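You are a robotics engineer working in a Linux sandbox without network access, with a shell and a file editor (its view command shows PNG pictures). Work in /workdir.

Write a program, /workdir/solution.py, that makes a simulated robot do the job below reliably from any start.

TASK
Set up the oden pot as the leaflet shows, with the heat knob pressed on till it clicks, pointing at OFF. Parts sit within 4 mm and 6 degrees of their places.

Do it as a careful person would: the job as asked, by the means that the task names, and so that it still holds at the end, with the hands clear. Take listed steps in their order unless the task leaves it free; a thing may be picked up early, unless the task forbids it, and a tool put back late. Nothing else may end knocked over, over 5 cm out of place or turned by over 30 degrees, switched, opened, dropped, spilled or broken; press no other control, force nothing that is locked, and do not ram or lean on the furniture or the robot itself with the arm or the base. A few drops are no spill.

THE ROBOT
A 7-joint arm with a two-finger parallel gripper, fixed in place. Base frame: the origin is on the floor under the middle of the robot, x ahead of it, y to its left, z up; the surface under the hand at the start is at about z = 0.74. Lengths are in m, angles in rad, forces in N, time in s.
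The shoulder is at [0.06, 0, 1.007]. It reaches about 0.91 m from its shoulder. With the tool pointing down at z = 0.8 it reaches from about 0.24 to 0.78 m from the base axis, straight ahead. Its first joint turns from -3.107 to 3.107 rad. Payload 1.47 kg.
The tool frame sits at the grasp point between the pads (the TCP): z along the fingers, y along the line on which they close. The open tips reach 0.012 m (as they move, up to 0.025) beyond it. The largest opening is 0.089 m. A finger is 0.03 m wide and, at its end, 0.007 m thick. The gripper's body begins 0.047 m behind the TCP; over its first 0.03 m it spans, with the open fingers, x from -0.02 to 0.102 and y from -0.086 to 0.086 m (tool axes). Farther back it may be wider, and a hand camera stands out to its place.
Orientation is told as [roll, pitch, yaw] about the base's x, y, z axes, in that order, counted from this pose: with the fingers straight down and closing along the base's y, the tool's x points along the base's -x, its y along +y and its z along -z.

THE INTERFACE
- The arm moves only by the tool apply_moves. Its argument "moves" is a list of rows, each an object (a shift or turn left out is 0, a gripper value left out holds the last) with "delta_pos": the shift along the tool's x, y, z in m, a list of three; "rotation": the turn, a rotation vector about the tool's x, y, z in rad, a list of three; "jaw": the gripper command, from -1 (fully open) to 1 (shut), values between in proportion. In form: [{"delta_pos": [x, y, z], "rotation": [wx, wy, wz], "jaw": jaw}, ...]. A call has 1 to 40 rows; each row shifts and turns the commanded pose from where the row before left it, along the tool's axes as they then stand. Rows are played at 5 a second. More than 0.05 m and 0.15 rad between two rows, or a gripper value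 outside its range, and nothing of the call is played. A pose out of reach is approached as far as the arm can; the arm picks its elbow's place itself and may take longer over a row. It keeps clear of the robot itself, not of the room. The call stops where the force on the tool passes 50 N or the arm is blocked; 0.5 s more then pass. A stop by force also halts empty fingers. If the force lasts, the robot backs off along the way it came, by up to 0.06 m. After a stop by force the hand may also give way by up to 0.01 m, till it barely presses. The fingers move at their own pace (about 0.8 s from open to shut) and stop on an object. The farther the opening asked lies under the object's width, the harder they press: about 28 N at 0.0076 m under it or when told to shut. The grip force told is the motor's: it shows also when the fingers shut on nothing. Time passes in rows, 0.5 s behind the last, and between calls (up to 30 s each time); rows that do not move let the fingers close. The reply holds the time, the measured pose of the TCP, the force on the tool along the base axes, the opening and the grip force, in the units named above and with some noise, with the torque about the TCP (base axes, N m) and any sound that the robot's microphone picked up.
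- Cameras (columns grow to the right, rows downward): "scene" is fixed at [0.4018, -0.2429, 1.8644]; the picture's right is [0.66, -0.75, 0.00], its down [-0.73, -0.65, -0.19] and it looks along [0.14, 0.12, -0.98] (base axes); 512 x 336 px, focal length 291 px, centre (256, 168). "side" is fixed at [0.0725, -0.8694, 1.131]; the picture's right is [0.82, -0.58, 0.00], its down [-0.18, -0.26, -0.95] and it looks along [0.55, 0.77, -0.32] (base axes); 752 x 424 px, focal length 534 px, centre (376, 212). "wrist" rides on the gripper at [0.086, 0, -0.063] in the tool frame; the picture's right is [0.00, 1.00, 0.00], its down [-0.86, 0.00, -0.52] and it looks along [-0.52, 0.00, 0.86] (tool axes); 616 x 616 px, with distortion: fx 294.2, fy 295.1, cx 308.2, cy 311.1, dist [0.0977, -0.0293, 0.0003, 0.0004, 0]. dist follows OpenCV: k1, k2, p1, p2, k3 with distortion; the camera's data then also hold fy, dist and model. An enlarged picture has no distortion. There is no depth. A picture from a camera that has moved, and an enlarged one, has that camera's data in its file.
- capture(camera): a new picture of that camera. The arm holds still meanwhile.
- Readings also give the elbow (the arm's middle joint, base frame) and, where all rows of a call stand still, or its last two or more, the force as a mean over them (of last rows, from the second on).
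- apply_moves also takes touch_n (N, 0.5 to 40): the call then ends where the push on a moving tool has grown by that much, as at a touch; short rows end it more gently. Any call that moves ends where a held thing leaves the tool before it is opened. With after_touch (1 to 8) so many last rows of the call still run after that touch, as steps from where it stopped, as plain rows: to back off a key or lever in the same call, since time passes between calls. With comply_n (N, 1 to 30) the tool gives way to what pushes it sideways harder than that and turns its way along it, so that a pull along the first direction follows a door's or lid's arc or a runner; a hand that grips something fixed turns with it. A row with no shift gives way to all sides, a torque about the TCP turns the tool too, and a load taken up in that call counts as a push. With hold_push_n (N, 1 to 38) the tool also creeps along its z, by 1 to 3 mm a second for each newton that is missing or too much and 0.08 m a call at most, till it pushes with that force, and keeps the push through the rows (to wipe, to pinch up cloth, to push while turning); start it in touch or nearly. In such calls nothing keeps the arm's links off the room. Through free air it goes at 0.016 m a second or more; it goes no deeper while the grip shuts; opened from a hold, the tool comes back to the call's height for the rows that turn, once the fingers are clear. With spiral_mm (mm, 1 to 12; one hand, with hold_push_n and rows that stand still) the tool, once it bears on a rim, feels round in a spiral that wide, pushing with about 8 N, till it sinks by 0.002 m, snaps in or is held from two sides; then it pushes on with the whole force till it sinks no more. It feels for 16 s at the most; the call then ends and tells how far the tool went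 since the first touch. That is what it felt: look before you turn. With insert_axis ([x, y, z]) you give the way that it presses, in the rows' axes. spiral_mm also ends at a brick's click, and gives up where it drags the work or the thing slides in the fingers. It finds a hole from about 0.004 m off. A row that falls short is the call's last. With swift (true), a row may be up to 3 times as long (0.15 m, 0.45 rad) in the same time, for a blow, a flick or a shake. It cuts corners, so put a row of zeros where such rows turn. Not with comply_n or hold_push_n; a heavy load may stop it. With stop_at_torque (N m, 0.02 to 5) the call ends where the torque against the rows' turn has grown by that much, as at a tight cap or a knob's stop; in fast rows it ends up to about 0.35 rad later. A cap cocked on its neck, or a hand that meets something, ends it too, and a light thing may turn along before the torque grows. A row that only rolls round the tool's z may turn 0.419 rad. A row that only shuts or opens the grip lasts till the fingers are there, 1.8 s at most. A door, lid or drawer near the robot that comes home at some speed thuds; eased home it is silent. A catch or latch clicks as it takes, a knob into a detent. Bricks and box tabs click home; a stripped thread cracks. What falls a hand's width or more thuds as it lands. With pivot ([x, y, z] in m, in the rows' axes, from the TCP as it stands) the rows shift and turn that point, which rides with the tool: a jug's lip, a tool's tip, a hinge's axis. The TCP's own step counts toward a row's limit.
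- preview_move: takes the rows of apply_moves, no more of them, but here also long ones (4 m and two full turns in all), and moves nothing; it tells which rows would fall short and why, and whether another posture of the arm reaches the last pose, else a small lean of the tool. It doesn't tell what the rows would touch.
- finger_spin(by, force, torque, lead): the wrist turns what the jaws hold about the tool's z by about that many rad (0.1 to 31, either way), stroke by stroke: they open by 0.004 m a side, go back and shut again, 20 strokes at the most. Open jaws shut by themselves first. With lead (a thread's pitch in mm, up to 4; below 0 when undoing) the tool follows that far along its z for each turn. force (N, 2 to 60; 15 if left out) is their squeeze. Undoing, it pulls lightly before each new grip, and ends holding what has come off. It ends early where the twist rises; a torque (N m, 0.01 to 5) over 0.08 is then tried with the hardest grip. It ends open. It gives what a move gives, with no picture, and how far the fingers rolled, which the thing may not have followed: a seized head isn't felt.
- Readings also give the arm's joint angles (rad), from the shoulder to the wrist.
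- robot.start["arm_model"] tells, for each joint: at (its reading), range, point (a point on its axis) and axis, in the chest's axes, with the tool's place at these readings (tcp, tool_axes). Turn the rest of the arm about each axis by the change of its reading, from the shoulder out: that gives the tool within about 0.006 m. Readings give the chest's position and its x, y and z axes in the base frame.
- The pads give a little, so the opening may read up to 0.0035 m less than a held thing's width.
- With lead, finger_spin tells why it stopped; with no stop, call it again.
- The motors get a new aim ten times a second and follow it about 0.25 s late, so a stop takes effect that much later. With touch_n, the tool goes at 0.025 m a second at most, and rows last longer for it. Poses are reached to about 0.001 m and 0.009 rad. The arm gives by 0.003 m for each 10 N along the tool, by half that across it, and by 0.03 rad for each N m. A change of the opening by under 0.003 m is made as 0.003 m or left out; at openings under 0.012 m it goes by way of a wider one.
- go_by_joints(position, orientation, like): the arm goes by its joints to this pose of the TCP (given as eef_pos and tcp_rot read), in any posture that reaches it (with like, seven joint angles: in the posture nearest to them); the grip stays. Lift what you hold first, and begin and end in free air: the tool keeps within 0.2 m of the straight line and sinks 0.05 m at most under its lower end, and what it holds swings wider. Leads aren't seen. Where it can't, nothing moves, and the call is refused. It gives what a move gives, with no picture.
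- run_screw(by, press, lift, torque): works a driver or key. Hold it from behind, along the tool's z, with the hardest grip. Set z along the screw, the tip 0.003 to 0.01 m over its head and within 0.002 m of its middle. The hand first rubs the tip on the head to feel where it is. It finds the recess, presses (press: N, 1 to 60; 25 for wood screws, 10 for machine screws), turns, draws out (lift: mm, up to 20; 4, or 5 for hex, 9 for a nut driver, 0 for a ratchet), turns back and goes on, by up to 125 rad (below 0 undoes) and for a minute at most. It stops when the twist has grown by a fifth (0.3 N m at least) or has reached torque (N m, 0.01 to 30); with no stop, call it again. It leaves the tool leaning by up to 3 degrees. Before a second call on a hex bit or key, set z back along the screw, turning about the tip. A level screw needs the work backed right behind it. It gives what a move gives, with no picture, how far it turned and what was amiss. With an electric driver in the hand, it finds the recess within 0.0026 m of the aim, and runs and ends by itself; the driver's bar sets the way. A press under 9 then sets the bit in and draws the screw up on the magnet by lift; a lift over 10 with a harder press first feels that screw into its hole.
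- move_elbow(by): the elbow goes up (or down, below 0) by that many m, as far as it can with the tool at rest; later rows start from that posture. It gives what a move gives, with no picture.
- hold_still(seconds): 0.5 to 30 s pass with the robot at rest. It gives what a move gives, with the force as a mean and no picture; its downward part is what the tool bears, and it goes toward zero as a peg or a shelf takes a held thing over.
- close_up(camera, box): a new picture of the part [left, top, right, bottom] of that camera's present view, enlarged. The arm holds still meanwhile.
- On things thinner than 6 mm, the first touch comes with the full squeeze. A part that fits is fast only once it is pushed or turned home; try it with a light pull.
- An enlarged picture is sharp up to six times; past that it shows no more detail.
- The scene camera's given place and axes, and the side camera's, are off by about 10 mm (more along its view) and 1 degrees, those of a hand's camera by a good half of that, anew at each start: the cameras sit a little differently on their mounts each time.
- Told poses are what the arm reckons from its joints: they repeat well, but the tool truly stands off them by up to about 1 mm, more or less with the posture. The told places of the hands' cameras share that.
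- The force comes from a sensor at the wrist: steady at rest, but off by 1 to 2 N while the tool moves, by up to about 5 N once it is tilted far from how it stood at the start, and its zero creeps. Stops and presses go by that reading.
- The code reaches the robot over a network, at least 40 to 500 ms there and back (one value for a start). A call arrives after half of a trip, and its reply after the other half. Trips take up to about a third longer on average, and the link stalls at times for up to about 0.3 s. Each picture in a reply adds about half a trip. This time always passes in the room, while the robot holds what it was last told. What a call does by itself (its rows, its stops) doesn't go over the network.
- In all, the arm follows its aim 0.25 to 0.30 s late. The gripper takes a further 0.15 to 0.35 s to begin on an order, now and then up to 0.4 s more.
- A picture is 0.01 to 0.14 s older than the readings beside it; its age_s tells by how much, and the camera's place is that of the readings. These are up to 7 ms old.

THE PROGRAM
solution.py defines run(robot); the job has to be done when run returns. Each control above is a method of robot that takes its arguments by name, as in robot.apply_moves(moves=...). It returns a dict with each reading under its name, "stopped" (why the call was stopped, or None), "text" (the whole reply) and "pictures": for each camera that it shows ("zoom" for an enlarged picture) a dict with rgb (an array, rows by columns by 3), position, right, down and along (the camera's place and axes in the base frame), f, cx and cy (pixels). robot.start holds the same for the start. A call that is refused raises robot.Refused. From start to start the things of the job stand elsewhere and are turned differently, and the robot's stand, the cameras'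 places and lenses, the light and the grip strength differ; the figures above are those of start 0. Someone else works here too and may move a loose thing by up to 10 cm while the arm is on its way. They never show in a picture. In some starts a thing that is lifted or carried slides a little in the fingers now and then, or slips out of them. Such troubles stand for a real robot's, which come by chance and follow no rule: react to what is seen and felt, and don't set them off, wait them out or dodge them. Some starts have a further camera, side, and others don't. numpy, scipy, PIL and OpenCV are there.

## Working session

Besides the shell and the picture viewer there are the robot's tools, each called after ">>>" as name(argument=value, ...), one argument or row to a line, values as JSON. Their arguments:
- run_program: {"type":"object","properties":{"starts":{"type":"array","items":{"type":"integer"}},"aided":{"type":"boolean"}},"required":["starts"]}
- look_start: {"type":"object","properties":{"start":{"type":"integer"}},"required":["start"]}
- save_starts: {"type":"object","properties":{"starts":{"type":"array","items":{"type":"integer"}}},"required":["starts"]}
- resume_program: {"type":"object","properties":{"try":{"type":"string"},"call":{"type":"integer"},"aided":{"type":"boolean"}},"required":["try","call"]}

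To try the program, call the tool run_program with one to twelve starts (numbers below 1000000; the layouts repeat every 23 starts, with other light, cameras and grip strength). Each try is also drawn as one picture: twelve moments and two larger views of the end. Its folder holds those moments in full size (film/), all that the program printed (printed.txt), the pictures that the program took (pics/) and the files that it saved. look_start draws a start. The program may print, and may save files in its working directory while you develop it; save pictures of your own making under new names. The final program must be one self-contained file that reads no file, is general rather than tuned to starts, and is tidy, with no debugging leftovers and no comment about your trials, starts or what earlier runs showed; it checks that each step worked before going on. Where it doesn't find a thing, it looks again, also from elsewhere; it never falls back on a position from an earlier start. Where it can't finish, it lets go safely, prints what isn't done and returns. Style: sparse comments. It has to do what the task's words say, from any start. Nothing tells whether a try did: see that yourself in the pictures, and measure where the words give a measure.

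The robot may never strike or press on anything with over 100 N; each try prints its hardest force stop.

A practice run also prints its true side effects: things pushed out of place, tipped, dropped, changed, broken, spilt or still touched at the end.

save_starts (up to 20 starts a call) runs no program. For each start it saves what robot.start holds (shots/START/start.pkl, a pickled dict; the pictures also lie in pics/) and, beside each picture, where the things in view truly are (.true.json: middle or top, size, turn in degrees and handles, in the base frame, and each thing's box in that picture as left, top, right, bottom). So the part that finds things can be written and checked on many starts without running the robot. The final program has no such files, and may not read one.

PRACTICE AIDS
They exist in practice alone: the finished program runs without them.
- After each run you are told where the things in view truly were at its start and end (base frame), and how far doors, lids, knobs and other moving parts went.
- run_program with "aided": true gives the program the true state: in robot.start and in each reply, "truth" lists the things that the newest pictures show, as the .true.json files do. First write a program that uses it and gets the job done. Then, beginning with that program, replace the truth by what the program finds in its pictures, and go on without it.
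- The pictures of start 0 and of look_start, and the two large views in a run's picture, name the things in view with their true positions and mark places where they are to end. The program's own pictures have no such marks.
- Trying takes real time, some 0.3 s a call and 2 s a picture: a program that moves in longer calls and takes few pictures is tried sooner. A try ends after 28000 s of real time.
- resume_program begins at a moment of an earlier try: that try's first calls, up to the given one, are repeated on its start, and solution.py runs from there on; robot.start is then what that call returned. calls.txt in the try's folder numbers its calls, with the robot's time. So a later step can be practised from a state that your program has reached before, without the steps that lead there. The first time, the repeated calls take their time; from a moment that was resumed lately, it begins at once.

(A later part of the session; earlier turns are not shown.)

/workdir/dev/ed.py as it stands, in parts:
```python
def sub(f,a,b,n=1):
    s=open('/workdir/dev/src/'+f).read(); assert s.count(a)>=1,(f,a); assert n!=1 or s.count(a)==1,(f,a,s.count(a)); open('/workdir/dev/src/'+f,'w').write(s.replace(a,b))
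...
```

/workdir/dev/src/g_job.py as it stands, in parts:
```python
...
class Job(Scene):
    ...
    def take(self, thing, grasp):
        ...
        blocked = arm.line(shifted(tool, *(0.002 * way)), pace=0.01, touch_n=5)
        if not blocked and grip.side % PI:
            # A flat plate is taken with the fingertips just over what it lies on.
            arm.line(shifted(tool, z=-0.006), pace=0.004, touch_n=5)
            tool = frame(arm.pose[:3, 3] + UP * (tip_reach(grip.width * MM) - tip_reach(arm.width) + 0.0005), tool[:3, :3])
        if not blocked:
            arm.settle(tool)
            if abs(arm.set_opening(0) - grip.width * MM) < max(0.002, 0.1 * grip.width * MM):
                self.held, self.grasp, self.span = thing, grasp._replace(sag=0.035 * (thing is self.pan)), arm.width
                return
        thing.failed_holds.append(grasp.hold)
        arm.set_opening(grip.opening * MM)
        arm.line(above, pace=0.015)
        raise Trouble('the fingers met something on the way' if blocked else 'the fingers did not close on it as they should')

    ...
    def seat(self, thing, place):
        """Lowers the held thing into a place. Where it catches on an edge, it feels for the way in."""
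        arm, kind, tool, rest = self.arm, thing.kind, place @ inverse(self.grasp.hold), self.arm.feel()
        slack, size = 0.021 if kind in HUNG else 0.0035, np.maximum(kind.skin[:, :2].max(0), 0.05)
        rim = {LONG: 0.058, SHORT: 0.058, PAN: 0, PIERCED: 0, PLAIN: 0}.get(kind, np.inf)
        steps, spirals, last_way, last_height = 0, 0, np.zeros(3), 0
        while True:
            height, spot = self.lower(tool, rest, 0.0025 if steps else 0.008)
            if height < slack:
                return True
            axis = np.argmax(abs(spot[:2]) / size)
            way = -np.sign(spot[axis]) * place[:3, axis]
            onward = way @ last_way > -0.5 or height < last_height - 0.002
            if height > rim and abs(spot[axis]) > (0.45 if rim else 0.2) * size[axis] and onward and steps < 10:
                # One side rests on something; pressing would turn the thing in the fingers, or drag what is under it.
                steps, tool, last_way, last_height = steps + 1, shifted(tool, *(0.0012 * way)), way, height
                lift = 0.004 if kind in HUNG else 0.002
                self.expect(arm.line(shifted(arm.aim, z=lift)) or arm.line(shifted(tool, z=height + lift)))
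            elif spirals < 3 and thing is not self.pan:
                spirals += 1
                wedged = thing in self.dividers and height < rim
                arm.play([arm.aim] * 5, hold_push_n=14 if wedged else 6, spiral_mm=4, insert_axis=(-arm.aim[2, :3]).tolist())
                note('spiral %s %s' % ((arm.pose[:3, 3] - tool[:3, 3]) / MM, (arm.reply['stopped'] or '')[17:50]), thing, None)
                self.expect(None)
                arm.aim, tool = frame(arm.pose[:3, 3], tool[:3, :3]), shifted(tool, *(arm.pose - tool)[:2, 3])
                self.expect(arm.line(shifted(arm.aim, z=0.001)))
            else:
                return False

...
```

>>> run_program(
  starts=[273,276,277,278],
  aided=true,
)

```text
start 273: the program ran to its end; ended at 490 s after 246 calls; force stops 0; side effects: none; picture: runs/037_start273/film.png
truly, at the start (base frame, m): oden heater middle [0.482, -0.109, 0.781], turned -92.0 degrees; inner pan middle [0.35, 0.195, 0.775], turned -96.0 degrees; long divider middle [0.66, 0.206, 0.778], turned -125.0 degrees; short divider middle [0.601, 0.247, 0.778], turned -125.0 degrees; short divider middle [0.631, 0.227, 0.778], turned -125.0 degrees; tofu basket middle [0.558, -0.5, 0.768], turned -59.0 degrees; pierced lid middle [0.403, -0.401, 0.758], turned -2.0 degrees; plain lid middle [0.702, -0.388, 0.758], turned -95.0 degrees; sake warmer middle [0.757, -0.145, 0.802], turned 67.0 degrees; mustard pot middle [0.665, -0.542, 0.767], turned 109.0 degrees; heat knob middle [0.357, -0.544, 0.75], turned -22.0 degrees; divider stand middle [0.629, 0.228, 0.752], turned -125.0 degrees
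truly, at the end (base frame, m): oden heater middle [0.482, -0.109, 0.781], turned -92.0 degrees; inner pan middle [0.483, -0.077, 0.799], turned 88.0 degrees; long divider middle [0.66, 0.206, 0.778], turned -125.0 degrees; short divider middle [0.601, 0.247, 0.778], turned -125.0 degrees; short divider middle [0.631, 0.227, 0.778], turned -125.0 degrees; tofu basket middle [0.558, -0.5, 0.768], turned -59.0 degrees; pierced lid middle [0.486, -0.021, 0.847], turned -92.0 degrees; plain lid middle [0.481, -0.133, 0.847], turned -92.0 degrees; sake warmer middle [0.757, -0.145, 0.802], turned 67.0 degrees; mustard pot middle [0.665, -0.542, 0.767], turned 109.0 degrees; heat knob middle [0.357, -0.544, 0.75], turned -22.0 degrees
real 410 cpu 62 calls 246 MB 387; 62/20 inner pan: TROUBLE it has shifted in the fingers; 134/36 pierced lid: TROUBLE it slipped out of the fingers

start 276: the program ran to its end; ended at 385 s after 245 calls; force stops 1, the hardest at 56 N; side effects: none; picture: runs/037_start276/film.png
truly, at the start (base frame, m): oden heater middle [0.483, -0.029, 0.781], turned 85.0 degrees; inner pan middle [0.429, 0.282, 0.775], turned -74.0 degrees; long divider middle [0.676, 0.324, 0.778], turned -76.0 degrees; short divider middle [0.606, 0.308, 0.778], turned -76.0 degrees; short divider middle [0.641, 0.316, 0.778], turned -76.0 degrees; tofu basket middle [0.607, -0.497, 0.768], turned -110.0 degrees; pierced lid middle [0.447, -0.307, 0.758], turned 62.0 degrees; plain lid middle [0.667, -0.28, 0.758], turned 180.0 degrees; sake warmer middle [0.726, 0.077, 0.802], turned 61.0 degrees; mustard pot middle [0.718, -0.477, 0.767], turned 167.0 degrees; heat knob middle [0.412, -0.455, 0.75], turned -60.0 degrees
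truly, at the end (base frame, m): oden heater middle [0.483, -0.03, 0.781], turned 85.0 degrees; inner pan middle [0.482, -0.06, 0.799], turned -95.0 degrees; long divider middle [0.676, 0.324, 0.778], turned -76.0 degrees; short divider middle [0.606, 0.308, 0.778], turned -76.0 degrees; short divider middle [0.641, 0.316, 0.778], turned -76.0 degrees; tofu basket middle [0.607, -0.497, 0.768], turned -110.0 degrees; pierced lid middle [0.476, -0.117, 0.847], turned 85.0 degrees; plain lid middle [0.486, -0.005, 0.847], turned -95.0 degrees; sake warmer middle [0.726, 0.077, 0.802], turned 61.0 degrees; mustard pot middle [0.718, -0.477, 0.767], turned 167.0 degrees; heat knob middle [0.412, -0.455, 0.75], turned -60.0 degrees
real 371 cpu 48 calls 245 MB 385; 51/17 inner pan: TROUBLE it has shifted in the fingers

start 277: the program ran to its end; ended at 361 s after 223 calls; force stops 0; side effects: none; picture: runs/037_start277/film.png
truly, at the start (base frame, m): oden heater middle [0.477, -0.058, 0.781], turned -171.0 degrees; inner pan middle [0.448, 0.254, 0.775], turned 148.0 degrees; long divider middle [0.704, 0.202, 0.778], turned -95.0 degrees; short divider middle [0.632, 0.209, 0.778], turned -95.0 degrees; short divider middle [0.668, 0.206, 0.778], turned -95.0 degrees; tofu basket middle [0.405, -0.477, 0.768], turned -35.0 degrees; pierced lid middle [0.393, -0.317, 0.758], turned 11.0 degrees; plain lid middle [0.667, -0.342, 0.758], turned -21.0 degrees; sake warmer middle [0.695, -0.109, 0.802], turned 95.0 degrees; mustard pot middle [0.693, -0.572, 0.767], turned 155.0 degrees; heat knob middle [0.614, -0.555, 0.75], turned 86.0 degrees
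truly, at the end (base frame, m): oden heater middle [0.477, -0.058, 0.781], turned -171.0 degrees; inner pan middle [0.508, -0.054, 0.799], turned -171.0 degrees; long divider middle [0.704, 0.202, 0.778], turned -95.0 degrees; short divider middle [0.632, 0.209, 0.778], turned -95.0 degrees; short divider middle [0.668, 0.206, 0.778], turned -95.0 degrees; tofu basket middle [0.405, -0.477, 0.768], turned -35.0 degrees; pierced lid middle [0.564, -0.046, 0.847], turned -171.0 degrees; plain lid middle [0.454, -0.061, 0.847], turned 9.0 degrees; sake warmer middle [0.695, -0.109, 0.802], turned 95.0 degrees; mustard pot middle [0.693, -0.572, 0.767], turned 155.0 degrees; heat knob middle [0.614, -0.555, 0.75], turned 86.0 degrees
real 324 cpu 45 calls 223 MB 410; 177/47 plain lid: TROUBLE it has been moved

start 278: the program ran to its end; ended at 337 s after 209 calls; force stops 0; side effects: none; picture: runs/037_start278/film.png
truly, at the start (base frame, m): oden heater middle [0.376, -0.037, 0.781], turned 61.0 degrees; inner pan middle [0.422, 0.324, 0.775], turned 99.0 degrees; long divider middle [0.662, 0.095, 0.778], turned -71.0 degrees; short divider middle [0.594, 0.072, 0.778], turned -71.0 degrees; short divider middle [0.628, 0.083, 0.778], turned -71.0 degrees; tofu basket middle [0.528, -0.424, 0.768], turned -92.0 degrees; pierced lid middle [0.366, -0.348, 0.758], turned 123.0 degrees; plain lid middle [0.695, -0.354, 0.758], turned 155.0 degrees; sake warmer middle [0.602, -0.102, 0.802], turned 159.0 degrees; mustard pot middle [0.673, -0.193, 0.767], turned -170.0 degrees; heat knob middle [0.483, -0.516, 0.75], turned 48.0 degrees; divider stand middle [0.626, 0.083, 0.752], turned -71.0 degrees
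truly, at the end (base frame, m): oden heater middle [0.376, -0.037, 0.781], turned 61.0 degrees; inner pan middle [0.362, -0.065, 0.799], turned 61.0 degrees; long divider middle [0.662, 0.095, 0.778], turned -71.0 degrees; short divider middle [0.594, 0.072, 0.778], turned -71.0 degrees; short divider middle [0.628, 0.083, 0.778], turned -71.0 degrees; tofu basket middle [0.528, -0.424, 0.768], turned -92.0 degrees; pierced lid middle [0.335, -0.113, 0.847], turned 61.0 degrees; plain lid middle [0.387, -0.016, 0.847], turned -119.0 degrees; sake warmer middle [0.602, -0.102, 0.802], turned 159.0 degrees; mustard pot middle [0.673, -0.193, 0.767], turned -170.0 degrees; heat knob middle [0.483, -0.516, 0.75], turned 48.0 degrees; divider stand middle [0.626, 0.083, 0.752], turned -71.0 degrees
real 331 cpu 44 calls 209 MB 385; 57/18 inner pan: TROUBLE it has shifted in the fingers
```

```bash
cd /workdir/dev; python t41.py 037; for r in ../runs/037*; do echo $r; grep -E "true up|rival|TROUBLE|forced|spiral|measure free|lean|lowered|!!|REOP|find pot|setting|letting" $r/dev.txt | sed 's/  */ /g' | cut -c1-130 | head -40; done 2>&1 | head -120
```

```text
037_start273 in -1.0 +0.0 | pi -1.0 -0.0 | pl -1.0 -0.1 | pl -1.0 -0.1
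      end inn -1.0 -0.1 | pie -0.8 +1.0 | pla -1.3 -0.2
037_start276 in -0.0 -1.0 | pi -0.1 -0.9 | pi -0.1 -0.9 | pl +1.0 -1.9 | pl +1.0 -1.9
      end inn +1.0 -1.8 | pie +0.0 -1.0 | pla -0.1 -0.7
037_start277 in -1.4 -0.1 | in -1.4 -0.2 | in -0.3 +0.6 | pi -0.2 +0.7 | pi -0.3 +0.6 | pl -0.3 +0.6
      end inn -0.3 +0.6 | pie -0.5 +0.9 | pla -2.1 -0.4
037_start278 in -0.3 -1.1 | pi -0.3 -1.2 | pi -0.3 -1.1 | pl -0.3 -1.3
      end inn -0.3 -1.1 | pie +0.9 -0.3 | pla -1.6 +0.4
../runs/037_start273
45/18 inner pan: forced shallow 10.6
61/20 inner pan: lean -17.4 s0.00 q0.00 moved [-20.1 0.5 -20.9] err [ 5.6 0. 14.3] y0.4 t18/20 <<<
62/20 inner pan: TROUBLE it has shifted in the fingers
68/21 inner pan: lean -28.2 s0.00 q0.00 moved [ 10.7 -4.5 -13.7] err [-6.5 2. 19.9] y0.3 t11/17 <<<
 !! 71 apply_moves None stopped in row 1: the held thing left the tool; the commanded pose is now the measured one
setting down: it slipped out of the fingers
107/30 inner pan: lean 0.0 s0.00 q0.00 moved [0. 0. 0.] err [-0.4 -0.4 1.6] y0.2 t0/1
110/30 inner pan: lowered h 0.0 spot [0. 0. 0.]
 !! 134 apply_moves thud stopped in row 9: the held thing left the tool; the commanded pose is now the measured one
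134/36 pierced lid: TROUBLE it slipped out of the fingers
176/45 pierced lid: forced off -2.0
182/45 pierced lid: lowered h 4.9 spot [-36.78 -16.97 -0.29]
185/45 pierced lid: lowered h 0.3 spot [0. 0. 0.]
216/52 plain lid: forced off 3.0
220/52 plain lid: lowered h 0.3 spot [0. 0. 0.]
228/55 plain lid: true up [-0.84 1.64] 0.1
../runs/037_start276
40/16 inner pan: forced shallow 10.8
 !! 51 apply_moves None stopped in row 28: the force on the tool passed its limit at 56 N (the readings are from after the stop); 
51/17 inner pan: TROUBLE it has shifted in the fingers
56/18 inner pan: lean 18.8 s0.00 q0.00 moved [-15.4 -15.6 -22.3] err [ 0.8 9.6 17.7] y-3.1 t19/25 <<<
setting down: it has shifted in the fingers
64/18 inner pan: lowered h 87.7 spot [ 63.29 -68.85 -0.29]
81/24 inner pan: measure free s3.92 q0.86 moved [ -0.6 2.6 -15.8] err [-0.4 0.5 -0. ] y0.1 t0/0
96/26 inner pan: lean -0.0 s0.00 q0.00 moved [0. 0. 0.] err [1. 0.5 2.4] y0.4 t0/1
101/26 inner pan: lowered h 0.7 spot [0. 0. 0.]
130/33 pierced lid: forced off -2.0
133/33 pierced lid: lowered h 0.4 spot [0. 0. 0.]
141/36 pierced lid: true up [0.8 1.54] 0.1
177/44 plain lid: forced off 3.0
183/44 plain lid: lowered h 4.5 spot [-21.34 3.67 -0.16]
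184/44 plain lid: spiral [ 3.72 -5.12 -1.4 ] 
186/44 plain lid: lowered h -1.4 spot [0. 0. 0.]
206/53 plain lid: measure free s2.86 q0.85 moved [-0.2 -0.4 0.8] err [-0.2 0. 0.8] y-0.4 t0/0
218/59 plain lid: measure free s2.92 q0.86 moved [ 0.2 0.1 -0.6] err [-0.1 0. 0.2] y-0.4 t0/0
237/61 plain lid: lowered h -0.2 spot [0. 0. 0.]
../runs/037_start277
51/20 inner pan: forced shallow 9.5
65/22 inner pan: lean -12.1 s0.00 q0.00 moved [ 1.9 -13.1 -15.2] err [-1.6 1.8 10. ] y0.3 t12/12 <<<
71/22 inner pan: lowered h 10.4 spot [-71.69 -30.26 0.13]
79/25 inner pan: true up [-1.41 -1.36] -0.1
95/29 inner pan: true up [-0.82 -0.62] -0.4
133/37 pierced lid: forced off -2.0
139/37 pierced lid: lowered h 5.1 spot [-71.47 -1.95 -0.11]
142/37 pierced lid: lowered h 0.1 spot [0. 0. 0.]
150/40 pierced lid: true up [-1.63 -0.05] -0.2
177/47 plain lid: rival s1.46 q0.94 moved [33.8 79.1 0. ] err [-1.1 -0.7 0. ] y0.2 t0/0
177/47 plain lid: TROUBLE it has been moved
199/51 plain lid: forced off -3.0
205/51 plain lid: lowered h 9.0 spot [57.97 9.62 -0.21]
211/51 plain lid: lowered h 8.5 spot [52.51 -6.38 -0.32]
214/51 plain lid: lowered h 0.1 spot [0. 0. 0.]
../runs/037_start278
40/16 inner pan: forced shallow 11.6
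56/18 inner pan: lean -15.4 s0.00 q0.00 moved [ 15.2 -8.5 -18.9] err [-3.3 2.7 13.9] y0.1 t15/17 <<<
57/18 inner pan: TROUBLE it has shifted in the fingers
62/19 inner pan: lean -28.8 s0.00 q0.00 moved [ 13.7 5.7 -16.7] err [-3.2 -0.6 13.5] y-0.3 t13/15 <<<
70/19 inner pan: lowered h 14.9 spot [18.82 50.97 0.34]
87/25 inner pan: measure free s3.94 q0.89 moved [ -1.2 -1.6 -15.3] err [0.3 0.1 0. ] y-0.1 t0/0
101/27 inner pan: lean -0.0 s0.00 q0.00 moved [0. 0. 0.] err [-0.2 1. 1.4] y0.4 t0/1
104/27 inner pan: lowered h -0.2 spot [0. 0. 0.]
132/34 pierced lid: forced off -2.0
138/34 pierced lid: lowered h 4.6 spot [-54.83 -31.04 -0.25]
141/34 pierced lid: lowered h 0.3 spot [0. 0. 0.]
149/37 pierced lid: true up [1.49 1.3 ] 0.3
185/45 plain lid: forced off -3.0
191/45 plain lid: lowered h 9.5 spot [57.3 -2.99 0.13]
197/45 plain lid: lowered h 9.0 spot [58.43 13.9 0.06]
200/45 plain lid: lowered h 0.2 spot [0. 0. 0.]
```

```bash
cd /workdir/dev; python - <<'E'
from ed import *
f='g_job.py'
sub(f,"sag=0.02 * (thing is self.pan)","sag=0.035 * (thing is self.pan)")
sub(f,"if height > rim and abs(spot[axis]) > 0.45 * size[axis] and onward and steps < 10:","if height > rim and abs(spot[axis]) > (0.45 if rim else 0.2) * size[axis] and onward and steps < 10:")
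E
sh build.sh; rm -rf src_038; cp -r src src_038; sed -n '/    def seat/,/    def let_go/p' src/g_job.py
```

```text
    def seat(self, thing, place):
        """Lowers the held thing into a place. Where it catches on an edge, it feels for the way in."""
        arm, kind, tool, rest = self.arm, thing.kind, place @ inverse(self.grasp.hold), self.arm.feel()
        slack, size = 0.021 if kind in HUNG else 0.0035, np.maximum(kind.skin[:, :2].max(0), 0.05)
        rim = {LONG: 0.058, SHORT: 0.058, PAN: 0, PIERCED: 0, PLAIN: 0}.get(kind, np.inf)
        steps, spirals, last_way, last_height = 0, 0, np.zeros(3), 0
        while True:
            height, spot = self.lower(tool, rest, 0.0025 if steps else 0.008)
            if height < slack:
                return True
            axis = np.argmax(abs(spot[:2]) / size)
            way = -np.sign(spot[axis]) * place[:3, axis]
            onward = way @ last_way > -0.5 or height < last_height - 0.002
            if height > rim and abs(spot[axis]) > (0.45 if rim else 0.2) * size[axis] and onward and steps < 10:
                # One side rests on something; pressing would turn the thing in the fingers, or drag what is under it.
                steps, tool, last_way, last_height = steps + 1, shifted(tool, *(0.0012 * way)), way, height
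                lift = 0.004 if kind in HUNG else 0.002
                self.expect(arm.line(shifted(arm.aim, z=lift)) or arm.line(shifted(tool, z=height + lift)))
            elif spirals < 3 and thing is not self.pan:
                spirals += 1
                wedged = thing in self.dividers and height < rim
                arm.play([arm.aim] * 5, hold_push_n=14 if wedged else 6, spiral_mm=4, insert_axis=(-arm.aim[2, :3]).tolist())
                note('spiral %s %s' % ((arm.pose[:3, 3] - tool[:3, 3]) / MM, (arm.reply['stopped'] or '')[17:50]), thing, None)
                self.expect(None)
                arm.aim, tool = frame(arm.pose[:3, 3], tool[:3, :3]), shifted(tool, *(arm.pose - tool)[:2, 3])
                self.expect(arm.line(shifted(arm.aim, z=0.001)))
            else:
                return False

    def let_go(self):
```

>>> run_program(
  starts=[273,279,280,281,282,283,284,285,286,287,288,289],
  aided=true,
)

```text
start 273: the program ran to its end; ended at 760 s after 412 calls; force stops 0; side effects: none; picture: runs/038_start273/film.png
truly, at the start (base frame, m): oden heater middle [0.482, -0.109, 0.781], turned -92.0 degrees; inner pan middle [0.35, 0.195, 0.775], turned -96.0 degrees; long divider middle [0.66, 0.206, 0.778], turned -125.0 degrees; short divider middle [0.601, 0.247, 0.778], turned -125.0 degrees; short divider middle [0.631, 0.227, 0.778], turned -125.0 degrees; tofu basket middle [0.558, -0.5, 0.768], turned -59.0 degrees; pierced lid middle [0.403, -0.401, 0.758], turned -2.0 degrees; plain lid middle [0.702, -0.388, 0.758], turned -95.0 degrees; sake warmer middle [0.757, -0.145, 0.802], turned 67.0 degrees; mustard pot middle [0.665, -0.542, 0.767], turned 109.0 degrees; heat knob middle [0.357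, -0.544, 0.75], turned -22.0 degrees; divider stand middle [0.629, 0.228, 0.752], turned -125.0 degrees
truly, at the end (base frame, m): oden heater middle [0.482, -0.109, 0.781], turned -92.0 degrees; inner pan middle [0.483, -0.079, 0.799], turned 88.0 degrees; long divider middle [0.482, -0.079, 0.796], turned 88.0 degrees; short divider middle [0.484, -0.042, 0.796], turned 178.0 degrees; short divider middle [0.48, -0.114, 0.796], turned 178.0 degrees; tofu basket middle [0.441, -0.15, 0.796], turned -92.0 degrees; pierced lid middle [0.485, -0.023, 0.847], turned -92.0 degrees; plain lid middle [0.481, -0.134, 0.847], turned -92.0 degrees; sake warmer middle [0.526, -0.007, 0.83], turned 76.0 degrees; mustard pot middle [0.521, -0.229, 0.837], turned 62.0 degrees; heat knob middle [0.433, -0.226, 0.821], turned -92.0 degrees
real 797 cpu 67 calls 412 MB 420

start 279: the program ran to its end; ended at 582 s after 413 calls; force stops 0; side effects: none; picture: runs/038_start279/film.png
truly, at the start (base frame, m): oden heater middle [0.483, 0.099, 0.781], turned -86.0 degrees; inner pan middle [0.434, 0.428, 0.775], turned 44.0 degrees; long divider middle [0.72, 0.26, 0.778], turned -63.0 degrees; short divider middle [0.656, 0.227, 0.778], turned -63.0 degrees; short divider middle [0.688, 0.243, 0.778], turned -63.0 degrees; tofu basket middle [0.74, -0.257, 0.768], turned 66.0 degrees; pierced lid middle [0.347, -0.185, 0.758], turned 177.0 degrees; plain lid middle [0.615, -0.183, 0.758], turned 170.0 degrees; sake warmer middle [0.701, -0.038, 0.802], turned 48.0 degrees; mustard pot middle [0.575, -0.425, 0.767], turned 108.0 degrees; heat knob middle [0.636, -0.329, 0.75], turned 22.0 degrees
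truly, at the end (base frame, m): oden heater middle [0.483, 0.099, 0.781], turned -86.0 degrees; inner pan middle [0.482, 0.131, 0.799], turned 95.0 degrees; long divider middle [0.482, 0.131, 0.796], turned 95.0 degrees; short divider middle [0.479, 0.167, 0.796], turned 4.0 degrees; short divider middle [0.485, 0.095, 0.796], turned 5.0 degrees; tofu basket middle [0.447, 0.056, 0.796], turned -86.0 degrees; pierced lid middle [0.477, 0.186, 0.847], turned -86.0 degrees; plain lid middle [0.486, 0.075, 0.847], turned -86.0 degrees; sake warmer middle [0.516, 0.206, 0.83], turned 73.0 degrees; mustard pot middle [0.534, -0.018, 0.837], turned 85.0 degrees; heat knob middle [0.447, -0.023, 0.821], turned -86.0 degrees; divider stand middle [0.686, 0.243, 0.752], turned -63.0 degrees
real 683 cpu 68 calls 413 MB 367

start 280: the program ran to its end; ended at 638 s after 440 calls; force stops 0; side effects: none; picture: runs/038_start280/film.png
truly, at the start (base frame, m): oden heater middle [0.533, 0.009, 0.781], turned -92.0 degrees; inner pan middle [0.399, 0.315, 0.775], turned 106.0 degrees; long divider middle [0.716, 0.3, 0.778], turned -100.0 degrees; short divider middle [0.645, 0.312, 0.778], turned -100.0 degrees; short divider middle [0.68, 0.306, 0.778], turned -100.0 degrees; tofu basket middle [0.826, -0.387, 0.768], turned -174.0 degrees; pierced lid middle [0.351, -0.267, 0.758], turned 34.0 degrees; plain lid middle [0.738, -0.231, 0.758], turned -5.0 degrees; sake warmer middle [0.755, -0.018, 0.802], turned -65.0 degrees; mustard pot middle [0.476, -0.467, 0.767], turned -76.0 degrees; heat knob middle [0.448, -0.548, 0.75], turned -50.0 degrees; divider stand middle [0.678, 0.307, 0.752], turned -100.0 degrees
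truly, at the end (base frame, m): oden heater middle [0.533, 0.009, 0.781], turned -92.0 degrees; inner pan middle [0.535, 0.04, 0.799], turned 89.0 degrees; long divider middle [0.535, 0.04, 0.796], turned -91.0 degrees; short divider middle [0.536, 0.076, 0.796], turned 179.0 degrees; short divider middle [0.534, 0.003, 0.796], turned 179.0 degrees; tofu basket middle [0.493, -0.032, 0.796], turned 89.0 degrees; pierced lid middle [0.537, 0.096, 0.847], turned -91.0 degrees; plain lid middle [0.534, -0.016, 0.847], turned -92.0 degrees; sake warmer middle [0.577, 0.111, 0.83], turned -58.0 degrees; mustard pot middle [0.572, -0.112, 0.837], turned -106.0 degrees; heat knob middle [0.484, -0.109, 0.821], turned -91.0 degrees
real 709 cpu 79 calls 440 MB 364; 104/29 inner pan: TROUBLE it slipped out of the fingers

start 281: the program ran to its end; ended at 803 s after 493 calls; force stops 0; side effects: none; picture: runs/038_start281/film.png
truly, at the start (base frame, m): oden heater middle [0.545, -0.113, 0.781], turned -89.0 degrees; inner pan middle [0.398, 0.189, 0.775], turned -23.0 degrees; long divider middle [0.723, 0.219, 0.778], turned -60.0 degrees; short divider middle [0.661, 0.183, 0.778], turned -60.0 degrees; short divider middle [0.692, 0.201, 0.778], turned -60.0 degrees; tofu basket middle [0.652, -0.635, 0.768], turned 69.0 degrees; pierced lid middle [0.557, -0.378, 0.758], turned 11.0 degrees; plain lid middle [0.731, -0.297, 0.758], turned 1.0 degrees; sake warmer middle [0.723, -0.162, 0.802], turned 11.0 degrees; mustard pot middle [0.673, -0.528, 0.767], turned 118.0 degrees; heat knob middle [0.567, -0.509, 0.75], turned 17.0 degrees
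truly, at the end (base frame, m): oden heater middle [0.545, -0.113, 0.781], turned -89.0 degrees; inner pan middle [0.545, -0.082, 0.799], turned -89.0 degrees; long divider middle [0.545, -0.082, 0.796], turned -89.0 degrees; short divider middle [0.545, -0.046, 0.796], turned 1.0 degrees; short divider middle [0.545, -0.118, 0.796], turned 0.0 degrees; tofu basket middle [0.506, -0.155, 0.796], turned 91.0 degrees; pierced lid middle [0.544, -0.026, 0.847], turned -89.0 degrees; plain lid middle [0.546, -0.138, 0.847], turned -90.0 degrees; sake warmer middle [0.582, -0.009, 0.83], turned 18.0 degrees; mustard pot middle [0.589, -0.232, 0.837], turned 83.0 degrees; heat knob middle [0.502, -0.233, 0.821], turned -92.0 degrees; leaflet middle [0.918, -0.144, 0.873], turned -93.0 degrees
real 799 cpu 73 calls 493 MB 382

start 282: the program ran to its end; ended at 790 s after 446 calls; force stops 0; side effects: none; picture: runs/038_start282/film.png
truly, at the start (base frame, m): oden heater middle [0.504, -0.062, 0.781], turned -9.0 degrees; inner pan middle [0.434, 0.267, 0.775], turned -22.0 degrees; long divider middle [0.739, 0.217, 0.778], turned -73.0 degrees; short divider middle [0.67, 0.196, 0.778], turned -73.0 degrees; short divider middle [0.705, 0.206, 0.778], turned -73.0 degrees; tofu basket middle [0.379, -0.504, 0.768], turned 105.0 degrees; pierced lid middle [0.346, -0.298, 0.758], turned 106.0 degrees; plain lid middle [0.605, -0.376, 0.758], turned -35.0 degrees; sake warmer middle [0.772, -0.352, 0.802], turned 97.0 degrees; mustard pot middle [0.594, -0.566, 0.767], turned -82.0 degrees; heat knob middle [0.474, -0.524, 0.75], turned 67.0 degrees
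truly, at the end (base frame, m): oden heater middle [0.541, -0.122, 0.781], turned -10.0 degrees; inner pan middle [0.51, -0.117, 0.799], turned -10.0 degrees; long divider middle [0.51, -0.117, 0.796], turned 170.0 degrees; short divider middle [0.474, -0.11, 0.796], turned 80.0 degrees; short divider middle [0.545, -0.123, 0.796], turned 80.0 degrees; tofu basket middle [0.575, -0.167, 0.796], turned 170.0 degrees; pierced lid middle [0.455, -0.107, 0.847], turned -10.0 degrees; plain lid middle [0.566, -0.126, 0.847], turned -10.0 degrees; sake warmer middle [0.445, -0.066, 0.83], turned 71.0 degrees; mustard pot middle [0.665, -0.101, 0.837], turned -57.0 degrees; heat knob middle [0.651, -0.186, 0.821], turned -10.0 degrees
real 832 cpu 87 calls 446 MB 369

start 283: the program ran to its end; ended at 477 s after 281 calls; force stops 0; side effects: none; picture: runs/038_start283/film.png
truly, at the start (base frame, m): oden heater middle [0.505, 0.008, 0.781], turned 80.0 degrees; inner pan middle [0.425, 0.366, 0.775], turned 83.0 degrees; long divider middle [0.72, 0.316, 0.778], turned -56.0 degrees; short divider middle [0.66, 0.275, 0.778], turned -56.0 degrees; short divider middle [0.69, 0.295, 0.778], turned -56.0 degrees; tofu basket middle [0.351, -0.225, 0.768], turned 88.0 degrees; pierced lid middle [0.506, -0.282, 0.758], turned 3.0 degrees; plain lid middle [0.662, -0.301, 0.758], turned -10.0 degrees; sake warmer middle [0.693, -0.09, 0.802], turned -144.0 degrees; mustard pot middle [0.78, -0.489, 0.767], turned 35.0 degrees; heat knob middle [0.511, -0.518, 0.75], turned 175.0 degrees
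truly, at the end (base frame, m): oden heater middle [0.505, 0.008, 0.781], turned 80.0 degrees; inner pan middle [0.501, -0.022, 0.799], turned 80.0 degrees; long divider middle [0.501, -0.022, 0.796], turned 80.0 degrees; short divider middle [0.495, -0.058, 0.796], turned -10.0 degrees; short divider middle [0.507, 0.014, 0.796], turned -10.0 degrees; tofu basket middle [0.351, -0.225, 0.768], turned 88.0 degrees; pierced lid middle [0.506, -0.282, 0.758], turned 3.0 degrees; plain lid middle [0.662, -0.301, 0.758], turned -10.0 degrees; sake warmer middle [0.693, -0.09, 0.802], turned -144.0 degrees; mustard pot middle [0.78, -0.489, 0.767], turned 35.0 degrees; heat knob middle [0.57, 0.118, 0.821], turned 80.0 degrees; leaflet middle [0.859, -0.025, 0.873], turned -88.0 degrees; divider stand middle [0.691, 0.296, 0.752], turned -56.0 degrees
real 600 cpu 108 calls 281 MB 379; 225/64 tofu basket: TROUBLE the hand cannot get at it; 243/69 tofu basket: TROUBLE the hand cannot get at it; 261/74 tofu basket: TROUBLE the hand cannot get at it; 278/79 tofu basket: TROUBLE the hand cannot get at it; not done (the tofu basket would not go into its place): tofu

start 284: the program ran to its end; ended at 805 s after 536 calls; force stops 0; side effects: none; picture: runs/038_start284/film.png
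truly, at the start (base frame, m): oden heater middle [0.531, -0.038, 0.781], turned -160.0 degrees; inner pan middle [0.455, 0.245, 0.775], turned 8.0 degrees; long divider middle [0.737, 0.215, 0.778], turned -90.0 degrees; short divider middle [0.665, 0.214, 0.778], turned -90.0 degrees; short divider middle [0.701, 0.214, 0.778], turned -90.0 degrees; tofu basket middle [0.591, -0.468, 0.768], turned -145.0 degrees; pierced lid middle [0.534, -0.33, 0.758], turned 112.0 degrees; plain lid middle [0.808, -0.394, 0.758], turned 100.0 degrees; sake warmer middle [0.696, -0.228, 0.802], turned 6.0 degrees; mustard pot middle [0.699, -0.531, 0.767], turned -82.0 degrees; heat knob middle [0.349, -0.397, 0.75], turned 73.0 degrees; divider stand middle [0.699, 0.214, 0.752], turned -90.0 degrees
truly, at the end (base frame, m): oden heater middle [0.531, -0.038, 0.781], turned -160.0 degrees; inner pan middle [0.56, -0.027, 0.799], turned 20.0 degrees; long divider middle [0.561, -0.028, 0.796], turned -160.0 degrees; short divider middle [0.594, -0.015, 0.796], turned 110.0 degrees; short divider middle [0.526, -0.04, 0.796], turned 110.0 degrees; tofu basket middle [0.479, -0.015, 0.796], turned -159.0 degrees; pierced lid middle [0.613, -0.009, 0.847], turned -160.0 degrees; plain lid middle [0.508, -0.047, 0.847], turned -160.0 degrees; sake warmer middle [0.642, -0.041, 0.83], turned 8.0 degrees; mustard pot middle [0.434, -0.118, 0.837], turned -44.0 degrees; heat knob middle [0.404, -0.036, 0.821], turned -160.0 degrees
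real 859 cpu 90 calls 536 MB 426; 354/89 plain lid: TROUBLE it slipped out of the fingers; 387/97 plain lid: TROUBLE it slipped out of the fingers

start 285: the program ran to its end; ended at 743 s after 501 calls; force stops 0; side effects: none; picture: runs/038_start285/film.png
truly, at the start (base frame, m): oden heater middle [0.428, 0.054, 0.781], turned 172.0 degrees; inner pan middle [0.397, 0.31, 0.775], turned 168.0 degrees; long divider middle [0.715, 0.244, 0.778], turned -81.0 degrees; short divider middle [0.644, 0.232, 0.778], turned -81.0 degrees; short divider middle [0.679, 0.238, 0.778], turned -81.0 degrees; tofu basket middle [0.789, -0.384, 0.768], turned -58.0 degrees; pierced lid middle [0.435, -0.229, 0.758], turned -174.0 degrees; plain lid middle [0.664, -0.175, 0.758], turned -167.0 degrees; sake warmer middle [0.675, 0.015, 0.802], turned 104.0 degrees; mustard pot middle [0.668, -0.528, 0.767], turned -157.0 degrees; heat knob middle [0.436, -0.424, 0.75], turned -141.0 degrees; divider stand middle [0.678, 0.238, 0.752], turned -81.0 degrees
truly, at the end (base frame, m): oden heater middle [0.428, 0.054, 0.781], turned 172.0 degrees; inner pan middle [0.461, 0.051, 0.799], turned 172.0 degrees; long divider middle [0.461, 0.051, 0.796], turned 172.0 degrees; short divider middle [0.497, 0.046, 0.796], turned -97.0 degrees; short divider middle [0.425, 0.056, 0.796], turned -97.0 degrees; tofu basket middle [0.393, 0.1, 0.796], turned -7.0 degrees; pierced lid middle [0.516, 0.043, 0.847], turned 173.0 degrees; plain lid middle [0.405, 0.059, 0.847], turned 172.0 degrees; sake warmer middle [0.528, 0.002, 0.83], turned 115.0 degrees; mustard pot middle [0.306, 0.029, 0.837], turned -118.0 degrees; heat knob middle [0.317, 0.115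, 0.821], turned 173.0 degrees
real 779 cpu 77 calls 501 MB 427

start 286: the program ran to its end; ended at 695 s after 442 calls; force stops 0; side effects: none; picture: runs/038_start286/film.png
truly, at the start (base frame, m): oden heater middle [0.507, -0.098, 0.781], turned -87.0 degrees; inner pan middle [0.492, 0.233, 0.775], turned -143.0 degrees; long divider middle [0.751, 0.211, 0.778], turned -76.0 degrees; short divider middle [0.681, 0.194, 0.778], turned -76.0 degrees; short divider middle [0.716, 0.202, 0.778], turned -76.0 degrees; tofu basket middle [0.368, -0.536, 0.768], turned 144.0 degrees; pierced lid middle [0.392, -0.354, 0.758], turned -109.0 degrees; plain lid middle [0.717, -0.382, 0.758], turned -84.0 degrees; sake warmer middle [0.747, 0.023, 0.802], turned 86.0 degrees; mustard pot middle [0.559, -0.472, 0.767], turned -23.0 degrees; heat knob middle [0.494, -0.558, 0.75], turned 171.0 degrees
truly, at the end (base frame, m): oden heater middle [0.507, -0.098, 0.781], turned -87.0 degrees; inner pan middle [0.505, -0.067, 0.799], turned 93.0 degrees; long divider middle [0.505, -0.068, 0.796], turned 93.0 degrees; short divider middle [0.503, -0.031, 0.796], turned -177.0 degrees; short divider middle [0.507, -0.104, 0.796], turned -177.0 degrees; tofu basket middle [0.47, -0.142, 0.796], turned 93.0 degrees; pierced lid middle [0.503, -0.012, 0.847], turned -87.0 degrees; plain lid middle [0.509, -0.123, 0.847], turned -87.0 degrees; sake warmer middle [0.543, 0.006, 0.83], turned 75.0 degrees; mustard pot middle [0.555, -0.216, 0.837], turned -25.0 degrees; heat knob middle [0.468, -0.219, 0.821], turned -87.0 degrees
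real 743 cpu 70 calls 442 MB 360; 396/103 mustard pot: TROUBLE it has been moved

start 287: the program ran to its end; ended at 799 s after 579 calls; force stops 0; side effects: none; picture: runs/038_start287/film.png
truly, at the start (base frame, m): oden heater middle [0.496, -0.081, 0.781], turned -170.0 degrees; inner pan middle [0.475, 0.184, 0.775], turned -17.0 degrees; long divider middle [0.728, 0.191, 0.778], turned -100.0 degrees; short divider middle [0.657, 0.204, 0.778], turned -100.0 degrees; short divider middle [0.692, 0.197, 0.778], turned -100.0 degrees; tofu basket middle [0.756, -0.242, 0.768], turned 16.0 degrees; pierced lid middle [0.501, -0.358, 0.758], turned -29.0 degrees; plain lid middle [0.734, -0.467, 0.758], turned -6.0 degrees; sake warmer middle [0.333, -0.259, 0.802], turned 150.0 degrees; mustard pot middle [0.483, -0.577, 0.767], turned 101.0 degrees; heat knob middle [0.434, -0.507, 0.75], turned 149.0 degrees
truly, at the end (base frame, m): oden heater middle [0.495, -0.081, 0.781], turned -170.0 degrees; inner pan middle [0.526, -0.074, 0.799], turned 11.0 degrees; long divider middle [0.526, -0.074, 0.796], turned -169.0 degrees; short divider middle [0.561, -0.067, 0.796], turned 100.0 degrees; short divider middle [0.491, -0.08, 0.796], turned 101.0 degrees; tofu basket middle [0.448, -0.049, 0.796], turned 11.0 degrees; pierced lid middle [0.582, -0.063, 0.847], turned -170.0 degrees; plain lid middle [0.472, -0.084, 0.847], turned 10.0 degrees; sake warmer middle [0.605, -0.1, 0.83], turned 176.0 degrees; mustard pot middle [0.385, -0.143, 0.837], turned 142.0 degrees; heat knob middle [0.37, -0.057, 0.821], turned -170.0 degrees
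real 895 cpu 82 calls 579 MB 385

start 288: the program ran to its end; ended at 724 s after 497 calls; force stops 0; side effects: none; picture: runs/038_start288/film.png
truly, at the start (base frame, m): oden heater middle [0.474, -0.054, 0.781], turned 26.0 degrees; inner pan middle [0.491, 0.268, 0.775], turned -89.0 degrees; long divider middle [0.75, 0.211, 0.778], turned -113.0 degrees; short divider middle [0.683, 0.239, 0.778], turned -113.0 degrees; short divider middle [0.716, 0.225, 0.778], turned -113.0 degrees; tofu basket middle [0.806, -0.438, 0.768], turned -36.0 degrees; pierced lid middle [0.385, -0.33, 0.758], turned -57.0 degrees; plain lid middle [0.65, -0.348, 0.758], turned -1.0 degrees; sake warmer middle [0.703, -0.115, 0.802], turned -106.0 degrees; mustard pot middle [0.769, -0.261, 0.767], turned 149.0 degrees; heat knob middle [0.474, -0.475, 0.75], turned -150.0 degrees; divider stand middle [0.715, 0.226, 0.752], turned -113.0 degrees
truly, at the end (base frame, m): oden heater middle [0.473, -0.054, 0.781], turned 26.0 degrees; inner pan middle [0.446, -0.069, 0.799], turned -154.0 degrees; long divider middle [0.446, -0.07, 0.796], turned -154.0 degrees; short divider middle [0.414, -0.085, 0.796], turned 116.0 degrees; short divider middle [0.478, -0.054, 0.796], turned 116.0 degrees; tofu basket middle [0.529, -0.074, 0.796], turned 26.0 degrees; pierced lid middle [0.396, -0.093, 0.847], turned 26.0 degrees; plain lid middle [0.495, -0.044, 0.847], turned 25.0 degrees; sake warmer middle [0.364, -0.065, 0.83], turned -113.0 degrees; mustard pot middle [0.562, 0.036, 0.837], turned -166.0 degrees; heat knob middle [0.6, -0.043, 0.821], turned 25.0 degrees
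real 821 cpu 78 calls 497 MB 380; 407/109 plain lid: TROUBLE it has been moved

start 289: the program ran to its end; ended at 593 s after 426 calls; force stops 0; side effects: none; picture: runs/038_start289/film.png
truly, at the start (base frame, m): oden heater middle [0.505, -0.01, 0.781], turned -92.0 degrees; inner pan middle [0.477, 0.35, 0.775], turned -141.0 degrees; long divider middle [0.763, 0.177, 0.778], turned -98.0 degrees; short divider middle [0.691, 0.188, 0.778], turned -98.0 degrees; short divider middle [0.727, 0.182, 0.778], turned -98.0 degrees; tofu basket middle [0.551, -0.249, 0.768], turned 127.0 degrees; pierced lid middle [0.353, -0.374, 0.758], turned 143.0 degrees; plain lid middle [0.709, -0.307, 0.758], turned -107.0 degrees; sake warmer middle [0.705, -0.046, 0.802], turned -65.0 degrees; mustard pot middle [0.537, -0.447, 0.767], turned 28.0 degrees; heat knob middle [0.615, -0.52, 0.75], turned 57.0 degrees
truly, at the end (base frame, m): oden heater middle [0.505, -0.01, 0.781], turned -92.0 degrees; inner pan middle [0.507, 0.022, 0.799], turned -91.0 degrees; long divider middle [0.508, 0.023, 0.796], turned -92.0 degrees; short divider middle [0.509, 0.059, 0.796], turned 179.0 degrees; short divider middle [0.506, -0.013, 0.796], turned 178.0 degrees; tofu basket middle [0.465, -0.05, 0.796], turned 89.0 degrees; pierced lid middle [0.509, 0.078, 0.847], turned -92.0 degrees; plain lid middle [0.505, -0.033, 0.847], turned -91.0 degrees; sake warmer middle [0.549, 0.094, 0.83], turned -52.0 degrees; mustard pot middle [0.544, -0.131, 0.837], turned -8.0 degrees; heat knob middle [0.457, -0.127, 0.821], turned -91.0 degrees; divider stand middle [0.725, 0.183, 0.752], turned -98.0 degrees
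real 683 cpu 67 calls 426 MB 391
```

```bash
cd /workdir/dev; python chk.py 038 | grep -v "^    "
```

```text
038_start273 OK worst (1.8, 'short divider') (0.0, 'tofu basket') snap maxF 31
038_start279 OK worst (2.0, 'short divider') (1.0, 'short divider') snap maxF 32
038_start280 OK worst (1.9, 'plain lid') (1.0, 'tofu basket') snap maxF 23
038_start281 OK worst (1.2, 'short divider') (3.0, 'heat knob') snap maxF 21
038_start282 OK worst (1.2, 'heat knob') (0.0, 'tofu basket') snap maxF 33
038_start283 FAIL(10) ['tofu basket d333 z-28 y8 t0', 'pierced lid d205 z-89 y-77 t0', 'plain lid d367 z-89 y-90 t0', 'sake warmer d245 z-28 y0 t0', 'mustard pot d688 z-70 y0 t0'] worst (688.2, 'mustard pot') (90.0, 'plain lid') snap maxF 21
038_start284 OK worst (1.5, 'sake warmer') (1.0, 'tofu basket') snap maxF 23
038_start285 OK worst (3.2, 'sake warmer') (1.0, 'tofu basket') snap maxF 28
038_start286 OK worst (2.7, 'sake warmer') (0.0, 'tofu basket') snap maxF 28
038_start287 OK worst (3.0, 'pierced lid') (1.0, 'tofu basket') snap maxF 24
038_start288 OK worst (3.1, 'tofu basket') (1.0, 'plain lid') snap maxF 24
038_start289 OK worst (2.8, 'long divider') (1.0, 'tofu basket') snap maxF 25
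```

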